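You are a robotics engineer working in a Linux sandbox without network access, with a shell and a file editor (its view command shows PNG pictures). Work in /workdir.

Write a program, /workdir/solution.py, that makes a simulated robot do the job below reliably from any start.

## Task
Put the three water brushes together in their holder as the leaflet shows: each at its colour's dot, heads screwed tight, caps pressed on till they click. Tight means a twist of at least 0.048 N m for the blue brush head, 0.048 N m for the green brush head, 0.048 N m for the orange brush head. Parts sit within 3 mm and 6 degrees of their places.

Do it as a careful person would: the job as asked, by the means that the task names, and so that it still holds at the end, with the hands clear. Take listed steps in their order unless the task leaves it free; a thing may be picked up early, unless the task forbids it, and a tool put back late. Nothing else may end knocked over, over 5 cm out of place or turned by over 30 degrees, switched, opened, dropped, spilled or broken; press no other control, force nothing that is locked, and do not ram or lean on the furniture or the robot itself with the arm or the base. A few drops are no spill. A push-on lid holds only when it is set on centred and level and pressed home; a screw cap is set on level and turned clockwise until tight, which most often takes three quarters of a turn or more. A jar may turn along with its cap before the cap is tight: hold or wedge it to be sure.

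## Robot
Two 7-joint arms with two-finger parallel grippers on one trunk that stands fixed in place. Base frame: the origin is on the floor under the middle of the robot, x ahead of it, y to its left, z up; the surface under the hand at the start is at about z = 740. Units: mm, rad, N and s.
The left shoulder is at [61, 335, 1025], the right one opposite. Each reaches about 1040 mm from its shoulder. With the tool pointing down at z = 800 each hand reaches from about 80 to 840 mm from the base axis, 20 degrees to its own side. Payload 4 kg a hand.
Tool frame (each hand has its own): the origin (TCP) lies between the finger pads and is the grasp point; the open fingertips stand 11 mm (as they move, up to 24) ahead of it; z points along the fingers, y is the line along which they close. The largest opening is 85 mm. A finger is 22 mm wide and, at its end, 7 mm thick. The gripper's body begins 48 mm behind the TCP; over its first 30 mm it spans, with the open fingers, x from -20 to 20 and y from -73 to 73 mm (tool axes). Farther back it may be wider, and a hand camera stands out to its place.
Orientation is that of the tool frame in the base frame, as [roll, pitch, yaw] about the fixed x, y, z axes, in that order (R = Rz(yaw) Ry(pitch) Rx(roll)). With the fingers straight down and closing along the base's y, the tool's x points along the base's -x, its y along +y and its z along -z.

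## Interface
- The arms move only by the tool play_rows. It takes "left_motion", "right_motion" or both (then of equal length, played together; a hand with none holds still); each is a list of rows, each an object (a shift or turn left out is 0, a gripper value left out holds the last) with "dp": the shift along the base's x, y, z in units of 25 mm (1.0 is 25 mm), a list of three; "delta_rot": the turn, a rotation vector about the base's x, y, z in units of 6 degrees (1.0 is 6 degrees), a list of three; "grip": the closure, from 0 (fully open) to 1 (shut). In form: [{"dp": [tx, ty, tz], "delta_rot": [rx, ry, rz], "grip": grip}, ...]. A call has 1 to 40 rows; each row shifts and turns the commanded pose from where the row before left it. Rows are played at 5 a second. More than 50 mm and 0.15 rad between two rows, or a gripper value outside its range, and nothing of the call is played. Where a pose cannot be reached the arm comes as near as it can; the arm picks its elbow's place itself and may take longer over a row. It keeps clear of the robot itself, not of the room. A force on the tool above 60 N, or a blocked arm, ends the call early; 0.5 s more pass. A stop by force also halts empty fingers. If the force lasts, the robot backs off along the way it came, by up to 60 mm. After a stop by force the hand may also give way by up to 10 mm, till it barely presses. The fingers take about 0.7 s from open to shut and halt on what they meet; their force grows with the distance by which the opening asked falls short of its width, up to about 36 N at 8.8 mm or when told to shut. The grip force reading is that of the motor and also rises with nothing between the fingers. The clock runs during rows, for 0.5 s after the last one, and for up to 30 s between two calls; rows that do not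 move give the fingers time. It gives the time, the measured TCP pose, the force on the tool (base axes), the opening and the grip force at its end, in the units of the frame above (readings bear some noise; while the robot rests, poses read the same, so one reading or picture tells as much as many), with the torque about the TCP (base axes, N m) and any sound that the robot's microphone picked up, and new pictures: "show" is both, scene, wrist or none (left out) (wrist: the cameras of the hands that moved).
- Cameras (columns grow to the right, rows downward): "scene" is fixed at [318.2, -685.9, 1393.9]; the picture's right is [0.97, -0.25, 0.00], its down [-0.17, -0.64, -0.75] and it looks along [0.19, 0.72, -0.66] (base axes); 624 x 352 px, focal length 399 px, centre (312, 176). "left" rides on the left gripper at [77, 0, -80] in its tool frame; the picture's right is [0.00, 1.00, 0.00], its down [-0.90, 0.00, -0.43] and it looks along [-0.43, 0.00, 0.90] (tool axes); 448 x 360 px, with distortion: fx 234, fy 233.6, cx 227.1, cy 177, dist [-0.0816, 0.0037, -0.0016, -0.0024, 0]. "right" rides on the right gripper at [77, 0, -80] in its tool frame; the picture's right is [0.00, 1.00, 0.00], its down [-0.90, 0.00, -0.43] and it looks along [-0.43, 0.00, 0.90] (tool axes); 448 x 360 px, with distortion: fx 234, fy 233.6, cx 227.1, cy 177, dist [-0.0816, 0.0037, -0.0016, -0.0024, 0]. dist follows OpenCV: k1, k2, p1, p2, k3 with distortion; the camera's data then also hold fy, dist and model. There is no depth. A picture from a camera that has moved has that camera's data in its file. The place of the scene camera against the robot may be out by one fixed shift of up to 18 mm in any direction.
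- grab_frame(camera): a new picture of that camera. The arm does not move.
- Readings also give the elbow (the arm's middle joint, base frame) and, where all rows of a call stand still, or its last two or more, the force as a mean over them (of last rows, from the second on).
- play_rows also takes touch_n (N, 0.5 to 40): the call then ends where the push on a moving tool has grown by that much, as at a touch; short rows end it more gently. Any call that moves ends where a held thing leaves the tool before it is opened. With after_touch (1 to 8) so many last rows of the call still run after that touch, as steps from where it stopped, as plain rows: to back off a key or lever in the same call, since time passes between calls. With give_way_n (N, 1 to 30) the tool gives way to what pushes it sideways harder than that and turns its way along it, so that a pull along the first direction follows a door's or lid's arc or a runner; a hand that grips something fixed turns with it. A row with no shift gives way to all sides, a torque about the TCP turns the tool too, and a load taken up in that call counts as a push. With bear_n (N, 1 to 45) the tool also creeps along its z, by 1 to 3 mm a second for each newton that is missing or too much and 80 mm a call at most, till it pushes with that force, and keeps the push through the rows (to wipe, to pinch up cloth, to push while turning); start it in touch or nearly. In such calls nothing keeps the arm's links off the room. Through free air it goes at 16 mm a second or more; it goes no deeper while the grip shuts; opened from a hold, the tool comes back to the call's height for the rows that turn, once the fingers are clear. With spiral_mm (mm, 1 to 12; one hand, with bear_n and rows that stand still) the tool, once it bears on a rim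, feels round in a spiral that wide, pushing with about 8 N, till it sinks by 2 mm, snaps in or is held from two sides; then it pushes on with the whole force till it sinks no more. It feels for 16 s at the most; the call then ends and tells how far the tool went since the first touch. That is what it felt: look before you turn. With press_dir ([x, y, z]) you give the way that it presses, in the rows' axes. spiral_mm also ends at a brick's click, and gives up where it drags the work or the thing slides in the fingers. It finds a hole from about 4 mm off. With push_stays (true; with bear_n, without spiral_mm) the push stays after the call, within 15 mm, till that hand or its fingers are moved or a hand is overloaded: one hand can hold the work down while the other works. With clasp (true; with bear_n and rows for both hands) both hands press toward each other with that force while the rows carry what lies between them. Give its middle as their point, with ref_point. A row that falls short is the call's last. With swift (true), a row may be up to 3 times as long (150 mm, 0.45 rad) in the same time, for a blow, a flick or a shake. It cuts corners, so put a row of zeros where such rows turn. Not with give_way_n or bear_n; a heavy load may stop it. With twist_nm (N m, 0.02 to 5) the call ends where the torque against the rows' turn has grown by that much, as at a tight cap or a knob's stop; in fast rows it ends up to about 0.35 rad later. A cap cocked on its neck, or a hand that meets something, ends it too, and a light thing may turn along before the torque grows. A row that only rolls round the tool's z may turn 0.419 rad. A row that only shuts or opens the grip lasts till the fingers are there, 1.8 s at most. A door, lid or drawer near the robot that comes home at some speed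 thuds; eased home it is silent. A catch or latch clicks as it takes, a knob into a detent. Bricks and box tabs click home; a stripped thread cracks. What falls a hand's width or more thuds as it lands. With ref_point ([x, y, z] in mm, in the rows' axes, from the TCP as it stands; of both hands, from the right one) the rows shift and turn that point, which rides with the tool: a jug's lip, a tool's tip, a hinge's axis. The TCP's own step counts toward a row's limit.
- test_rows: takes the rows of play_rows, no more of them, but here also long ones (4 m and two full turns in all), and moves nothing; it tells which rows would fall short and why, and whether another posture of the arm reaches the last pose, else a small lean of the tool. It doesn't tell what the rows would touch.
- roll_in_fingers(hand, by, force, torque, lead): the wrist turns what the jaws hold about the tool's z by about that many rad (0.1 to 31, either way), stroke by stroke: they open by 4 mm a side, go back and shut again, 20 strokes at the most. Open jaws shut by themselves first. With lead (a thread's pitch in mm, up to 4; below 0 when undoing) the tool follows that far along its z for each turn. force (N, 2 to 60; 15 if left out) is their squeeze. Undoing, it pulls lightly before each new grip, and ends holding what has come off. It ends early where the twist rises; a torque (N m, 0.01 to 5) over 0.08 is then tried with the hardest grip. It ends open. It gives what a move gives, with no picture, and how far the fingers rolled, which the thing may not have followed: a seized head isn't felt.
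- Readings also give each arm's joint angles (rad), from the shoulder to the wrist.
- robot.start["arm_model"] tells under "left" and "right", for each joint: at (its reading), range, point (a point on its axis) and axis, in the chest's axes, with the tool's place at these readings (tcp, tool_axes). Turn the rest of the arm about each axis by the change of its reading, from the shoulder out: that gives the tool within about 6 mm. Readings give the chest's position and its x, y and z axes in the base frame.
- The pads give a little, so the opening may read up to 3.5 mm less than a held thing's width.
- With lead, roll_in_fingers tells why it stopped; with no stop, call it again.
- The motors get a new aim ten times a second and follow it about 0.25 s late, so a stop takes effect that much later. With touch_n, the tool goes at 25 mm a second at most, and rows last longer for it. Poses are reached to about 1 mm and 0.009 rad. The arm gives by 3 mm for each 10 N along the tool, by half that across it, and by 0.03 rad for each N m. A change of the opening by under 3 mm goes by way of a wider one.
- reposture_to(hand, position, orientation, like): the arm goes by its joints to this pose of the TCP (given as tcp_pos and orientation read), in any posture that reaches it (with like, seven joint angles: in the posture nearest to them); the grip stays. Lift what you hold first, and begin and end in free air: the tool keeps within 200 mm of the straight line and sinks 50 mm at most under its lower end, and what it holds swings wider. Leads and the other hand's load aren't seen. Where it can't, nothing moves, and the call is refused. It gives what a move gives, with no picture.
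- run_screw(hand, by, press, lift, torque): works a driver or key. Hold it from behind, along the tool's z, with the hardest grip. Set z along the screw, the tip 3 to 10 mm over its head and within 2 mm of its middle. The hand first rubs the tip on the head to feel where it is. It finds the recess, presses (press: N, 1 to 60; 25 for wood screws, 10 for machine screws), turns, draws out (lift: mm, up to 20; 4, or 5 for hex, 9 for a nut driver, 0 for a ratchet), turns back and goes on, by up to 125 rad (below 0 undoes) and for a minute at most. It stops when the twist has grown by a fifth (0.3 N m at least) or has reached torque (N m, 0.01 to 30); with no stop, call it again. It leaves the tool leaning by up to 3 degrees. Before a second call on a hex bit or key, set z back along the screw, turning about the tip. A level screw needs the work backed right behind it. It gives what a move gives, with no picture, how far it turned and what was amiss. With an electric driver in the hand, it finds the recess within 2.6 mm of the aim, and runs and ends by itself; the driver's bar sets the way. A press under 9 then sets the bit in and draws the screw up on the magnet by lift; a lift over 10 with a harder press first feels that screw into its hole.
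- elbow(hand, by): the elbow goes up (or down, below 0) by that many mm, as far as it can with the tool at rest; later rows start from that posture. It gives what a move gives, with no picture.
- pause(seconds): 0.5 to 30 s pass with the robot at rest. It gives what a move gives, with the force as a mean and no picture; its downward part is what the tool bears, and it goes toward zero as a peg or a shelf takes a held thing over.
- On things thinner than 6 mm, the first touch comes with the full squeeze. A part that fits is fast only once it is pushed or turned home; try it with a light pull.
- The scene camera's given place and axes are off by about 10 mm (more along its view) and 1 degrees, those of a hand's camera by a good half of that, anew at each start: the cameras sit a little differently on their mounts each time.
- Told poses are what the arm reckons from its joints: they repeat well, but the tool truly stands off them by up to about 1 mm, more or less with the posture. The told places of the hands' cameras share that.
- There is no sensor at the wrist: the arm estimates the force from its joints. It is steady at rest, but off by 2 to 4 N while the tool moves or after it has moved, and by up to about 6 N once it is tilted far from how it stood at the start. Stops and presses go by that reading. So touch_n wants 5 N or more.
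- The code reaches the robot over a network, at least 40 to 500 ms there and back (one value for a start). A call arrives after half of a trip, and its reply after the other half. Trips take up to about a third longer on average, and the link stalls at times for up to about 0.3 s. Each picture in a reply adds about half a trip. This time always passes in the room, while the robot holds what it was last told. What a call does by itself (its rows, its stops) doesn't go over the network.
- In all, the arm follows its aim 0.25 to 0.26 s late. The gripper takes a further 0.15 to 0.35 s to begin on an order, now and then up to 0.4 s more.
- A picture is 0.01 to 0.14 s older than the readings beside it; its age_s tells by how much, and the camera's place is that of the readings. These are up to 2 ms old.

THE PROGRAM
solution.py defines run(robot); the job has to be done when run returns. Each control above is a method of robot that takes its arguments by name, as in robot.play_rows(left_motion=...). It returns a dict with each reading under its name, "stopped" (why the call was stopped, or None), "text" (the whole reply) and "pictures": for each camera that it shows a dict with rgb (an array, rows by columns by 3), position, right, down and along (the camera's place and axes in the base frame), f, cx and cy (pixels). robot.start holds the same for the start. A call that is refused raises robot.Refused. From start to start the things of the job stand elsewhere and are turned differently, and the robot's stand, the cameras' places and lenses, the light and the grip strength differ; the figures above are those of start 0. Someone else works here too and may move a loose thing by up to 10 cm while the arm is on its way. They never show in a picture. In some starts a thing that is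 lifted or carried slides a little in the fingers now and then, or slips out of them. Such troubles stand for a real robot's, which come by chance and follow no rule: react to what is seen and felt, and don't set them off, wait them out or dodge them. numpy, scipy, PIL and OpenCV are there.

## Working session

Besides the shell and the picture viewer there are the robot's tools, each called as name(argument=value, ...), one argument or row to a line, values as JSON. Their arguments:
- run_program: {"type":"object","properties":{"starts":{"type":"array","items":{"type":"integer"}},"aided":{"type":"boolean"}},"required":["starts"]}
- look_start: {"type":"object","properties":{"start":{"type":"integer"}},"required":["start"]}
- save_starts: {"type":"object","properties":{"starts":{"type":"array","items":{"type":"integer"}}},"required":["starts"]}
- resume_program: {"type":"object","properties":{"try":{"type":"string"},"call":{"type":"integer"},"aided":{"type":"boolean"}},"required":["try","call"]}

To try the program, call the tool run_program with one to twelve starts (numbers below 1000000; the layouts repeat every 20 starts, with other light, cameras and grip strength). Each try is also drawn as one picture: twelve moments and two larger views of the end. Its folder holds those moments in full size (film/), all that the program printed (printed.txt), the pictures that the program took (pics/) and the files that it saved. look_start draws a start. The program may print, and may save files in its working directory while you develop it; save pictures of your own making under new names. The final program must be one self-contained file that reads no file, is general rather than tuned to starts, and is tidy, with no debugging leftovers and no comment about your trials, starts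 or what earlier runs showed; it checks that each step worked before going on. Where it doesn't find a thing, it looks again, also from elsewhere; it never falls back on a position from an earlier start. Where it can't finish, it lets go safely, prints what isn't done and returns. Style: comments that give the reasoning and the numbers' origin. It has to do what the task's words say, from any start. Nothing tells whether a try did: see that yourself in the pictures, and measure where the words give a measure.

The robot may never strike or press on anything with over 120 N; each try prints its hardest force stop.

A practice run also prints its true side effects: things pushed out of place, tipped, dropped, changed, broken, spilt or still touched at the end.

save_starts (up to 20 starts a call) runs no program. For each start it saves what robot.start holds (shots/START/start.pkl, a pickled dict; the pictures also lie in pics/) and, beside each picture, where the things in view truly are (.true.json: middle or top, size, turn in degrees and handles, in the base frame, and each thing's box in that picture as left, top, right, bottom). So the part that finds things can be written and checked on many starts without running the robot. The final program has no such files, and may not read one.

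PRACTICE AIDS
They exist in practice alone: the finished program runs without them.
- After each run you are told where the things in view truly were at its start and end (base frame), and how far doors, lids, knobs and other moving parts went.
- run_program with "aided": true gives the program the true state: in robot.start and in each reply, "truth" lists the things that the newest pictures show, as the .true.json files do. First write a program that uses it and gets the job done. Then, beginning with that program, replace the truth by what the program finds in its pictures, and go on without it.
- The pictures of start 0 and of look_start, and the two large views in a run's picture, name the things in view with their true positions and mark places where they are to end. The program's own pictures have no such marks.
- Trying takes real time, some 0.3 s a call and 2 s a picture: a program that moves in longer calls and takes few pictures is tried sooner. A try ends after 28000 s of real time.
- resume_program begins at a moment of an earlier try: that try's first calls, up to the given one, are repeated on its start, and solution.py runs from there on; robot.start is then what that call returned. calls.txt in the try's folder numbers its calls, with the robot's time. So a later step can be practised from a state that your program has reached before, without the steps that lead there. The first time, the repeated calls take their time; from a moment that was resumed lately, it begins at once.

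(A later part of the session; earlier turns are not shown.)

run_program(
  starts=[60,61,62,63,64,67,68,69,70,71],
  aided=true,
)

```text
start 60: the program ran to its end; ended at 1288 s after 1029 calls; force stops 0; side effects: none; picture: runs/016_start60/film.png
truly, at the start (base frame, mm): blue brush barrel middle [514.0, 210.0, 764.0], turned -90.0 degrees; green brush barrel middle [514.0, 280.0, 764.0], turned -90.0 degrees; orange brush barrel middle [514.0, 140.0, 764.0], turned -90.0 degrees; blue brush head middle [425.0, -373.0, 784.0], turned 124.0 degrees; blue brush cap middle [480.0, -232.0, 779.0], turned -74.0 degrees; green brush head middle [465.0, -200.0, 784.0], turned -90.0 degrees; green brush cap middle [536.0, -347.0, 779.0], turned 142.0 degrees; orange brush head middle [441.0, -305.0, 784.0], turned 77.0 degrees; orange brush cap middle [642.0, -192.0, 779.0], turned 71.0 degrees; brush holder middle [535.0, -30.0, 775.0], turned -90.0 degrees; drawing board middle [510.0, -30.0, 757.0], turned -90.0 degrees; water brush leaflet middle [813.0, -35.0, 873.0], turned -90.0 degrees; yellow painting shirt middle [789.0, 331.0, 778.0], its own corners (two of the hem, then the upper outer ends) [[812.0, 361.0, 745.0], [802.0, 303.0, 745.0], [821.0, 237.0, 745.0], [746.0, 382.0, 745.0]], the middle of its top edge [785.0, 296.0, 804.0], 17% lying open; washing basket middle [795.0, 320.0, 770.0], turned -90.0 degrees
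truly, at the end (base frame, mm): blue brush barrel middle [514.0, 210.0, 764.0], turned -90.0 degrees; green brush barrel middle [536.0, -29.0, 815.0], turned -90.0 degrees; orange brush barrel middle [514.0, 185.0, 764.0], turned -89.0 degrees; blue brush head middle [425.0, -373.0, 784.0], turned 124.0 degrees; blue brush cap middle [480.0, -232.0, 779.0], turned -74.0 degrees; green brush head middle [536.0, -29.0, 882.0], turned 156.0 degrees; green brush cap middle [536.0, -29.0, 895.0], turned 141.0 degrees; orange brush head middle [441.0, -305.0, 784.0], turned 77.0 degrees; orange brush cap middle [642.0, -192.0, 779.0], turned 71.0 degrees; brush holder middle [535.0, -29.0, 775.0], turned -90.0 degrees; drawing board middle [510.0, -30.0, 757.0], turned -90.0 degrees; water brush leaflet middle [813.0, -35.0, 873.0], turned -90.0 degrees
INJECT 6
1288 Not done: orange barrel, blue barrel, orange head, blue head, orange cap, blue cap.

start 61: the program ran to its end; ended at 1124 s after 667 calls; force stops 0; side effects: none; picture: runs/016_start61/film.png
truly, at the start (base frame, mm): blue brush barrel middle [464.0, 160.0, 764.0], turned -90.0 degrees; green brush barrel middle [464.0, 230.0, 764.0], turned -90.0 degrees; orange brush barrel middle [464.0, 90.0, 764.0], turned -90.0 degrees; blue brush head middle [370.0, -367.0, 784.0], turned -143.0 degrees; blue brush cap middle [463.0, -329.0, 779.0], turned 23.0 degrees; green brush head middle [343.0, -194.0, 784.0], turned -151.0 degrees; green brush cap middle [400.0, -398.0, 779.0], turned 79.0 degrees; orange brush head middle [351.0, -298.0, 784.0], turned 131.0 degrees; orange brush cap middle [510.0, -280.0, 779.0], turned 14.0 degrees; brush holder middle [485.0, -80.0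, 775.0], turned -90.0 degrees; drawing board middle [460.0, -80.0, 757.0], turned -90.0 degrees; water brush leaflet middle [755.0, -80.0, 873.0], turned -90.0 degrees
truly, at the end (base frame, mm): blue brush barrel middle [486.0, -21.0, 815.0], turned 89.0 degrees; green brush barrel middle [486.0, -80.0, 815.0], turned -91.0 degrees; orange brush barrel middle [486.0, -140.0, 815.0], turned -91.0 degrees; blue brush head middle [486.0, -21.0, 882.0], turned -63.0 degrees; blue brush cap middle [486.0, -21.0, 895.0], turned 98.0 degrees; green brush head middle [486.0, -80.0, 882.0], turned -68.0 degrees; green brush cap middle [486.0, -80.0, 895.0], turned 74.0 degrees; orange brush head middle [486.0, -140.0, 882.0], turned -166.0 degrees; orange brush cap middle [486.0, -140.0, 895.0], turned -8.0 degrees; brush holder middle [485.0, -80.0, 775.0], turned -90.0 degrees; drawing board middle [460.0, -80.0, 757.0], turned -90.0 degrees; water brush leaflet middle [755.0, -80.0, 873.0], turned -90.0 degrees
INJECT 4
1124 All three brushes are put together.

start 62: the program ran to its end; ended at 1252 s after 709 calls; force stops 0; side effects: none; picture: runs/016_start62/film.png
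truly, at the start (base frame, mm): blue brush barrel middle [514.0, 210.0, 764.0], turned -90.0 degrees; green brush barrel middle [514.0, 280.0, 764.0], turned -90.0 degrees; orange brush barrel middle [514.0, 140.0, 764.0], turned -90.0 degrees; blue brush head middle [514.0, -287.0, 784.0], turned 135.0 degrees; blue brush cap middle [646.0, -262.0, 779.0], turned -65.0 degrees; green brush head middle [465.0, -147.0, 784.0], turned 124.0 degrees; green brush cap middle [571.0, -401.0, 779.0], turned 60.0 degrees; orange brush head middle [428.0, -267.0, 784.0], turned 157.0 degrees; orange brush cap middle [603.0, -224.0, 779.0], turned -152.0 degrees; brush holder middle [535.0, -30.0, 775.0], turned -90.0 degrees; drawing board middle [510.0, -30.0, 757.0], turned -90.0 degrees; water brush leaflet middle [802.0, -31.0, 873.0], turned -92.0 degrees; yellow painting shirt middle [789.0, 331.0, 778.0], its own corners (two of the hem, then the upper outer ends) [[812.0, 361.0, 745.0], [802.0, 303.0, 745.0], [821.0, 237.0, 745.0], [746.0, 382.0, 745.0]], the middle of its top edge [785.0, 296.0, 804.0], 17% lying open; washing basket middle [795.0, 320.0, 770.0], turned -90.0 degrees
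truly, at the end (base frame, mm): blue brush barrel middle [536.0, 31.0, 815.0], turned -91.0 degrees; green brush barrel middle [535.0, -29.0, 815.0], turned -91.0 degrees; orange brush barrel middle [535.0, -89.0, 815.0], turned -91.0 degrees; blue brush head middle [536.0, 31.0, 882.0], turned -117.0 degrees; blue brush cap middle [536.0, 31.0, 895.0], turned -22.0 degrees; green brush head middle [535.0, -29.0, 882.0], turned 162.0 degrees; green brush cap middle [535.0, -29.0, 895.0], turned 74.0 degrees; orange brush head middle [535.0, -89.0, 882.0], turned -48.0 degrees; orange brush cap middle [535.0, -89.0, 895.0], turned -165.0 degrees; brush holder middle [535.0, -30.0, 775.0], turned -90.0 degrees; drawing board middle [510.0, -30.0, 757.0], turned -90.0 degrees; water brush leaflet middle [802.0, -31.0, 873.0], turned -92.0 degrees
INJECT 7
1252 All three brushes are put together.

start 63: the program ran to its end; ended at 4803 s after 2850 calls; force stops 3, the hardest at 66 N; side effects: brushes holder tipped; picture: runs/016_start63/film.png
truly, at the start (base frame, mm): blue brush barrel middle [465.0, 260.0, 764.0], turned -90.0 degrees; green brush barrel middle [465.0, 330.0, 764.0], turned -90.0 degrees; orange brush barrel middle [465.0, 190.0, 764.0], turned -90.0 degrees; blue brush head middle [384.0, -352.0, 784.0], turned 115.0 degrees; blue brush cap middle [553.0, -206.0, 779.0], turned -77.0 degrees; green brush head middle [366.0, -161.0, 784.0], turned -17.0 degrees; green brush cap middle [537.0, -335.0, 779.0], turned -121.0 degrees; orange brush head middle [443.0, -272.0, 784.0], turned 95.0 degrees; orange brush cap middle [566.0, -125.0, 779.0], turned -136.0 degrees; brush holder middle [485.0, 20.0, 775.0],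 turned -90.0 degrees; drawing board middle [460.0, 20.0, 757.0], turned -90.0 degrees; blue painting shirt middle [750.0, -341.0, 778.0], its own corners (two of the hem, then the upper outer ends) [[728.0, -371.0, 745.0], [738.0, -313.0, 745.0], [718.0, -246.0, 745.0], [794.0, -391.0, 745.0]], the middle of its top edge [755.0, -306.0, 804.0], 18% lying open; water brush leaflet middle [771.0, 23.0, 873.0], turned -90.0 degrees; washing basket middle [745.0, -330.0, 770.0], turned -90.0 degrees; yellow painting shirt middle [740.0, 381.0, 778.0], its own corners (two of the hem, then the upper outer ends) [[762.0, 411.0, 745.0], [752.0, 353.0, 745.0], [772.0, 286.0, 745.0], [696.0, 431.0, 745.0]], the middle of its top edge [735.0, 346.0, 804.0], 17% lying open; washing basket middle [745.0, 370.0, 770.0], turned -90.0 degrees
truly, at the end (base frame, mm): blue brush barrel middle [481.0, 17.0, 795.0], turned -162.0 degrees; green brush barrel middle [422.0, -5.0, 799.0], turned -159.0 degrees; orange brush barrel middle [367.0, -25.0, 795.0], turned -160.0 degrees; blue brush head middle [395.0, 77.0, 784.0], turned -145.0 degrees; blue brush cap middle [553.0, -206.0, 779.0], turned -77.0 degrees; green brush head middle [399.0, 55.0, 815.0], turned -154.0 degrees; green brush cap middle [412.0, 29.0, 779.0], turned -69.0 degrees; orange brush head middle [345.0, 37.0, 805.0], turned 21.0 degrees; orange brush cap middle [376.0, -1.0, 765.0], turned -124.0 degrees; brush holder middle [437.0, -42.0, 789.0], turned -160.0 degrees; drawing board middle [460.0, 20.0, 757.0], turned -90.0 degrees; water brush leaflet middle [771.0, 23.0, 873.0], turned -90.0 degrees
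INJECT 5
4803 Not done: orange barrel, blue barrel, orange head, blue head, orange cap, green cap, blue cap.

start 64: the program ran to its end; ended at 1110 s after 624 calls; force stops 0; side effects: none; picture: runs/016_start64/film.png
truly, at the start (base frame, mm): blue brush barrel middle [414.0, 310.0, 764.0], turned -90.0 degrees; green brush barrel middle [414.0, 380.0, 764.0], turned -90.0 degrees; orange brush barrel middle [414.0, 240.0, 764.0], turned -90.0 degrees; blue brush head middle [278.0, -263.0, 784.0], turned -61.0 degrees; blue brush cap middle [428.0, -160.0, 779.0], turned -109.0 degrees; green brush head middle [370.0, -123.0, 784.0], turned -134.0 degrees; green brush cap middle [475.0, -299.0, 779.0], turned -177.0 degrees; orange brush head middle [318.0, -243.0, 784.0], turned -138.0 degrees; orange brush cap middle [487.0, -72.0, 779.0], turned -56.0 degrees; blue painting shirt middle [701.0, -291.0, 778.0], its own corners (two of the hem, then the upper outer ends) [[678.0, -321.0, 745.0], [688.0, -262.0, 745.0], [668.0, -196.0, 745.0], [744.0, -341.0, 745.0]], the middle of its top edge [705.0, -256.0, 804.0], 18% lying open; washing basket middle [695.0, -280.0, 770.0], turned -90.0 degrees; brush holder middle [435.0, 70.0, 775.0], turned -90.0 degrees; drawing board middle [410.0, 70.0, 757.0], turned -90.0 degrees; water brush leaflet middle [707.0, 64.0, 873.0], turned -90.0 degrees
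truly, at the end (base frame, mm): blue brush barrel middle [436.0, 131.0, 815.0], turned 89.0 degrees; green brush barrel middle [435.0, 71.0, 815.0], turned 89.0 degrees; orange brush barrel middle [435.0, 11.0, 815.0], turned -90.0 degrees; blue brush head middle [436.0, 131.0, 882.0], turned -120.0 degrees; blue brush cap middle [436.0, 131.0, 895.0], turned -113.0 degrees; green brush head middle [435.0, 71.0, 882.0], turned -135.0 degrees; green brush cap middle [435.0, 71.0, 895.0], turned -170.0 degrees; orange brush head middle [435.0, 11.0, 882.0], turned -116.0 degrees; orange brush cap middle [435.0, 11.0, 895.0], turned -18.0 degrees; brush holder middle [435.0, 71.0, 775.0], turned -90.0 degrees; drawing board middle [410.0, 70.0, 757.0], turned -90.0 degrees; water brush leaflet middle [707.0, 64.0, 873.0], turned -90.0 degrees; yellow painting shirt middle [689.0, 431.0, 778.0], its own corners (two of the hem, then the upper outer ends) [[712.0, 461.0, 745.0], [702.0, 403.0, 745.0], [721.0, 337.0, 745.0], [646.0, 482.0, 745.0]], the middle of its top edge [685.0, 396.0, 804.0], 17% lying open; washing basket middle [695.0, 420.0, 770.0], turned -90.0 degrees
INJECT 5
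1110 All three brushes are put together.

start 67: the program ran to its end; ended at 1156 s after 688 calls; force stops 0; side effects: none; picture: runs/016_start67/film.png
truly, at the start (base frame, mm): blue brush barrel middle [514.0, 210.0, 764.0], turned -90.0 degrees; green brush barrel middle [514.0, 280.0, 764.0], turned -90.0 degrees; orange brush barrel middle [514.0, 140.0, 764.0], turned -90.0 degrees; blue brush head middle [387.0, -301.0, 784.0], turned -95.0 degrees; blue brush cap middle [610.0, -225.0, 779.0], turned -88.0 degrees; green brush head middle [478.0, -98.0, 784.0], turned -128.0 degrees; green brush cap middle [500.0, -285.0, 779.0], turned 69.0 degrees; orange brush head middle [431.0, -227.0, 784.0], turned -161.0 degrees; orange brush cap middle [638.0, -194.0, 779.0], turned 22.0 degrees; brush holder middle [535.0, -30.0, 775.0], turned -90.0 degrees; drawing board middle [510.0, -30.0, 757.0], turned -90.0 degrees; water brush leaflet middle [816.0, -31.0, 873.0], turned -89.0 degrees; yellow painting shirt middle [789.0, 331.0, 778.0], its own corners (two of the hem, then the upper outer ends) [[812.0, 361.0, 745.0], [802.0, 303.0, 745.0], [821.0, 237.0, 745.0], [746.0, 382.0, 745.0]], the middle of its top edge [785.0, 296.0, 804.0], 17% lying open; washing basket middle [795.0, 320.0, 770.0], turned -90.0 degrees; blue painting shirt middle [801.0, -391.0, 778.0], its own corners (two of the hem, then the upper outer ends) [[778.0, -420.0, 745.0], [788.0, -362.0, 745.0], [769.0, -296.0, 745.0], [844.0, -441.0, 745.0]], the middle of its top edge [805.0, -356.0, 804.0], 18% lying open; washing basket middle [795.0, -380.0, 770.0], turned -90.0 degrees
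truly, at the end (base frame, mm): blue brush barrel middle [535.0, 30.0, 815.0], turned -90.0 degrees; green brush barrel middle [535.0, -30.0, 815.0], turned -91.0 degrees; orange brush barrel middle [535.0, -90.0, 815.0], turned -91.0 degrees; blue brush head middle [535.0, 30.0, 882.0], turned -143.0 degrees; blue brush cap middle [535.0, 30.0, 895.0], turned -85.0 degrees; green brush head middle [535.0, -30.0, 882.0], turned 137.0 degrees; green brush cap middle [535.0, -30.0, 895.0], turned 76.0 degrees; orange brush head middle [535.0, -90.0, 882.0], turned -116.0 degrees; orange brush cap middle [535.0, -90.0, 895.0], turned 27.0 degrees; brush holder middle [535.0, -30.0, 775.0], turned -90.0 degrees; drawing board middle [510.0, -30.0, 757.0], turned -90.0 degrees; water brush leaflet middle [816.0, -31.0, 873.0], turned -89.0 degrees
INJECT 6
1156 All three brushes are put together.

start 68: the program ran to its end; ended at 1303 s after 733 calls; force stops 0; side effects: none; picture: runs/016_start68/film.png
truly, at the start (base frame, mm): blue brush barrel middle [464.0, 160.0, 764.0], turned -90.0 degrees; green brush barrel middle [464.0, 230.0, 764.0], turned -90.0 degrees; orange brush barrel middle [464.0, 90.0, 764.0], turned -90.0 degrees; blue brush head middle [354.0, -375.0, 784.0], turned -142.0 degrees; blue brush cap middle [483.0, -344.0, 779.0], turned 21.0 degrees; green brush head middle [427.0, -144.0, 784.0], turned -154.0 degrees; green brush cap middle [560.0, -380.0, 779.0], turned -105.0 degrees; orange brush head middle [379.0, -273.0, 784.0], turned -9.0 degrees; orange brush cap middle [487.0, -229.0, 779.0], turned -179.0 degrees; blue painting shirt middle [751.0, -441.0, 778.0], its own corners (two of the hem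, then the upper outer ends) [[728.0, -471.0, 745.0], [738.0, -412.0, 745.0], [719.0, -346.0, 745.0], [794.0, -491.0, 745.0]], the middle of its top edge [755.0, -406.0, 804.0], 18% lying open; washing basket middle [745.0, -430.0, 770.0], turned -90.0 degrees; brush holder middle [485.0, -80.0, 775.0], turned -90.0 degrees; drawing board middle [460.0, -80.0, 757.0], turned -90.0 degrees; water brush leaflet middle [755.0, -80.0, 873.0], turned -90.0 degrees
truly, at the end (base frame, mm): blue brush barrel middle [486.0, -19.0, 815.0], turned -91.0 degrees; green brush barrel middle [486.0, -79.0, 815.0], turned -91.0 degrees; orange brush barrel middle [485.0, -139.0, 815.0], turned -90.0 degrees; blue brush head middle [486.0, -19.0, 882.0], turned -3.0 degrees; blue brush cap middle [486.0, -19.0, 895.0], turned 12.0 degrees; green brush head middle [486.0, -79.0, 882.0], turned 122.0 degrees; green brush cap middle [486.0, -79.0, 895.0], turned -3.0 degrees; orange brush head middle [485.0, -139.0, 882.0], turned 1.0 degrees; orange brush cap middle [485.0, -139.0, 895.0], turned 146.0 degrees; brush holder middle [485.0, -79.0, 775.0], turned -90.0 degrees; drawing board middle [460.0, -80.0, 757.0], turned -90.0 degrees; water brush leaflet middle [755.0, -80.0, 873.0], turned -90.0 degrees
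INJECT 7
1303 All three brushes are put together.

start 69: the program ran to its end; ended at 1164 s after 612 calls; force stops 0; side effects: none; picture: runs/016_start69/film.png
truly, at the start (base frame, mm): blue brush barrel middle [464.0, 310.0, 764.0], turned -90.0 degrees; green brush barrel middle [464.0, 380.0, 764.0], turned -90.0 degrees; orange brush barrel middle [464.0, 240.0, 764.0], turned -90.0 degrees; blue brush head middle [329.0, -216.0, 784.0], turned 7.0 degrees; blue brush cap middle [515.0, -170.0, 779.0], turned -90.0 degrees; green brush head middle [361.0, -6.0, 784.0], turned 109.0 degrees; green brush cap middle [434.0, -263.0, 779.0], turned -66.0 degrees; orange brush head middle [318.0, -120.0, 784.0], turned 105.0 degrees; orange brush cap middle [452.0, -102.0, 779.0], turned 162.0 degrees; brush holder middle [485.0, 70.0, 775.0], turned -90.0 degrees; drawing board middle [460.0, 70.0, 757.0], turned -90.0 degrees; water brush leaflet middle [755.0, 70.0, 873.0], turned -90.0 degrees; yellow painting shirt middle [739.0, 431.0, 778.0], its own corners (two of the hem, then the upper outer ends) [[762.0, 461.0, 745.0], [752.0, 403.0, 745.0], [771.0, 337.0, 745.0], [696.0, 482.0, 745.0]], the middle of its top edge [735.0, 396.0, 804.0], 17% lying open; washing basket middle [745.0, 420.0, 770.0], turned -90.0 degrees
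truly, at the end (base frame, mm): blue brush barrel middle [485.0, 131.0, 815.0], turned -90.0 degrees; green brush barrel middle [485.0, 71.0, 815.0], turned -90.0 degrees; orange brush barrel middle [485.0, 11.0, 815.0], turned -90.0 degrees; blue brush head middle [485.0, 131.0, 882.0], turned 121.0 degrees; blue brush cap middle [485.0, 131.0, 895.0], turned -170.0 degrees; green brush head middle [485.0, 71.0, 882.0], turned -166.0 degrees; green brush cap middle [485.0, 71.0, 895.0], turned -77.0 degrees; orange brush head middle [485.0, 11.0, 882.0], turned -153.0 degrees; orange brush cap middle [485.0, 11.0, 895.0], turned 158.0 degrees; brush holder middle [484.0, 71.0, 775.0], turned -90.0 degrees; drawing board middle [460.0, 70.0, 757.0], turned -90.0 degrees; water brush leaflet middle [755.0, 70.0, 873.0], turned -90.0 degrees
INJECT 6
1163 All three brushes are put together.

start 70: the program ran to its end; ended at 1711 s after 855 calls; force stops 0; side effects: none; picture: runs/016_start70/film.png
truly, at the start (base frame, mm): blue brush barrel middle [415.0, 360.0, 764.0], turned -90.0 degrees; green brush barrel middle [415.0, 430.0, 764.0], turned -90.0 degrees; orange brush barrel middle [415.0, 290.0, 764.0], turned -90.0 degrees; blue brush head middle [283.0, -137.0, 784.0], turned -65.0 degrees; blue brush cap middle [410.0, -52.0, 779.0], turned -79.0 degrees; green brush head middle [339.0, 35.0, 784.0], turned 135.0 degrees; green brush cap middle [419.0, -150.0, 779.0], turned 147.0 degrees; orange brush head middle [279.0, -30.0, 784.0], turned -91.0 degrees; orange brush cap middle [488.0, -2.0, 779.0], turned 16.0 degrees; brush holder middle [435.0, 120.0, 775.0], turned -90.0 degrees; drawing board middle [410.0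, 120.0, 757.0], turned -90.0 degrees; blue painting shirt middle [700.0, -241.0, 778.0], its own corners (two of the hem, then the upper outer ends) [[678.0, -271.0, 745.0], [688.0, -213.0, 745.0], [668.0, -146.0, 745.0], [744.0, -291.0, 745.0]], the middle of its top edge [705.0, -206.0, 804.0], 18% lying open; water brush leaflet middle [721.0, 122.0, 873.0], turned -88.0 degrees; washing basket middle [695.0, -230.0, 770.0], turned -90.0 degrees; yellow painting shirt middle [690.0, 481.0, 778.0], its own corners (two of the hem, then the upper outer ends) [[712.0, 511.0, 745.0], [702.0, 453.0, 745.0], [722.0, 386.0, 745.0], [646.0, 531.0, 745.0]], the middle of its top edge [685.0, 446.0, 804.0], 17% lying open; washing basket middle [695.0, 470.0, 770.0], turned -90.0 degrees
truly, at the end (base frame, mm): blue brush barrel middle [436.0, 181.0, 815.0], turned 89.0 degrees; green brush barrel middle [435.0, 121.0, 815.0], turned 89.0 degrees; orange brush barrel middle [435.0, 61.0, 815.0], turned -90.0 degrees; blue brush head middle [436.0, 181.0, 882.0], turned 3.0 degrees; blue brush cap middle [436.0, 181.0, 895.0], turned -67.0 degrees; green brush head middle [435.0, 121.0, 882.0], turned -148.0 degrees; green brush cap middle [468.0, -38.0, 765.0], turned -84.0 degrees; orange brush head middle [435.0, 61.0, 882.0], turned -101.0 degrees; orange brush cap middle [435.0, 61.0, 895.0], turned 49.0 degrees; brush holder middle [435.0, 121.0, 775.0], turned -90.0 degrees; drawing board middle [410.0, 120.0, 757.0], turned -90.0 degrees; water brush leaflet middle [721.0, 122.0, 873.0], turned -88.0 degrees; yellow painting shirt middle [690.0, 481.0, 778.0], its own corners (two of the hem, then the upper outer ends) [[712.0, 511.0, 745.0], [702.0, 453.0,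 745.0], [722.0, 386.0, 745.0], [646.0, 531.0, 745.0]], the middle of its top edge [685.0, 446.0, 804.0], 17% lying open; washing basket middle [695.0, 470.0, 770.0], turned -90.0 degrees
INJECT 8
1711 Not done: green cap.

start 71: the program ran to its end; ended at 1160 s after 560 calls; force stops 0; side effects: none; picture: runs/016_start71/film.png
truly, at the start (base frame, mm): blue brush barrel middle [415.0, 360.0, 764.0], turned -90.0 degrees; green brush barrel middle [415.0, 430.0, 764.0], turned -90.0 degrees; orange brush barrel middle [415.0, 290.0, 764.0], turned -90.0 degrees; blue brush head middle [408.0, -221.0, 784.0], turned 153.0 degrees; blue brush cap middle [517.0, -143.0, 779.0], turned 78.0 degrees; green brush head middle [406.0, -44.0, 784.0], turned -26.0 degrees; green brush cap middle [474.0, -247.0, 779.0], turned 46.0 degrees; orange brush head middle [307.0, -107.0, 784.0], turned 2.0 degrees; orange brush cap middle [534.0, -87.0, 779.0], turned 28.0 degrees; brush holder middle [435.0, 120.0, 775.0], turned -90.0 degrees; drawing board middle [410.0, 120.0, 757.0], turned -90.0 degrees; blue painting shirt middle [700.0, -241.0, 778.0], its own corners (two of the hem, then the upper outer ends) [[678.0, -271.0, 745.0], [688.0, -213.0, 745.0], [668.0, -146.0, 745.0], [744.0, -291.0, 745.0]], the middle of its top edge [705.0, -206.0, 804.0], 18% lying open; water brush leaflet middle [705.0, 120.0, 873.0], turned -90.0 degrees
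truly, at the end (base frame, mm): blue brush barrel middle [435.0, 180.0, 815.0], turned 92.0 degrees; green brush barrel middle [435.0, 121.0, 815.0], turned -90.0 degrees; orange brush barrel middle [595.0, 136.0, 746.0], turned -178.0 degrees; blue brush head middle [435.0, 180.0, 882.0], turned -157.0 degrees; blue brush cap middle [435.0, 180.0, 895.0], turned 80.0 degrees; green brush head middle [435.0, 121.0, 882.0], turned -29.0 degrees; green brush cap middle [435.0, 121.0, 895.0], turned 52.0 degrees; orange brush head middle [307.0, -107.0, 784.0], turned 3.0 degrees; orange brush cap middle [534.0, -87.0, 779.0], turned 28.0 degrees; brush holder middle [435.0, 120.0, 775.0], turned -90.0 degrees; drawing board middle [410.0, 120.0, 757.0], turned -90.0 degrees; water brush leaflet middle [705.0, 120.0, 873.0], turned -90.0 degrees; yellow painting shirt middle [690.0, 481.0, 778.0], its own corners (two of the hem, then the upper outer ends) [[712.0, 511.0, 745.0], [702.0, 453.0, 745.0], [722.0, 386.0, 745.0], [646.0, 531.0, 745.0]], the middle of its top edge [685.0, 446.0, 804.0], 17% lying open; washing basket middle [695.0, 470.0, 770.0], turned -90.0 degrees
INJECT 4
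1160 Not done: orange barrel, orange head, orange cap.
```

```bash
cd /workdir; ls; ls dev src runs | head -100; wc -l src/*; cat dev/build.sh; cat dev/f.sh; cat dev/ed.py
```

```text
dev
pics
runs
shots
solution.py
src
start0
dev:
base.py
build.sh
cal.pkl
e1.py
e2.py
e3.py
e4.py
e5.py
e6.py
ed.py
ends.pkl
f.sh
hook.py
inject.py
inject2.py
lib.py
mont.py
pk.py
seg0.py
stat.py
t1.py
t10.py
t11.py
t12.py
t13.py
t14.py
t15.py
t2.py
t3.py
t4.py
t5.py
t6.py
t7.py
t8.py
t9.py

runs:
002_start0
003_start0
004_start18
005_start18
006_start18
007_start18
008_start1
008_start10
008_start13
008_start14
008_start15
008_start17
008_start5
008_start7
009_start0
010_start0
010_start10
010_start13
010_start15
011_start10
011_start14
011_start17
011_start4
011_start7
011_start8
012_start21
012_start22
012_start23
012_start25
012_start26
012_start28
012_start29
012_start31
012_start32
012_start37
013_start21
013_start28
013_start37
013_start6
014_start12
014_start16
014_start19
014_start35
015_start40
015_start43
015_start45
015_start46
015_start49
015_start50
015_start53
015_start54
015_start55
015_start57
015_start58
015_start59
016_start60
016_start61
016_start62
016_start63
016_start64
016_start67
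016_start68
  179 src/10_head.py
  460 src/20_vision.py
  252 src/25_scene.py
  284 src/30_arm.py
  167 src/40_plan.py
  438 src/50_job.py
 1780 total
#!/bin/bash
cd /workdir
cat src/10_head.py > solution.py; printf '\n\n' >> solution.py; cat src/[2-9]*.py >> solution.py
[ "$1" = final ] || cat dev/hook.py >> solution.py
python3 -c "import ast;ast.parse(open('/workdir/solution.py').read())" && wc -l solution.py
#!/bin/bash
# f.sh run t0 t1 [pattern]
awk -v a=$2 -v b=$3 '$1>=a && $1<=b' /workdir/runs/$1/log.txt | grep -E "${4:-.}" | sed 's/ j \[.*el \[[^]]*\]//; s/  */ /g; s/the force on the tool changed.*/TOUCH/' | cut -c1-${W:-210}
def sub(p,old,new):
    p='/workdir/src/'+p; s=open(p).read(); assert s.count(old)==1,(p,s.count(old),old[:70]); open(p,'w').write(s.replace(old,new))
def between(p,a,b,new):
    p='/workdir/src/'+p; s=open(p).read(); assert s.count(a)==1,(p,a,s.count(a)); i=s.index(a); j=len(s) if b is None else s.index(b,i); open(p,'w').write(s[:i]+new+s[j:])
H,V,S,A,P,J='10_head.py','20_vision.py','25_scene.py','30_arm.py','40_plan.py','50_job.py'
```

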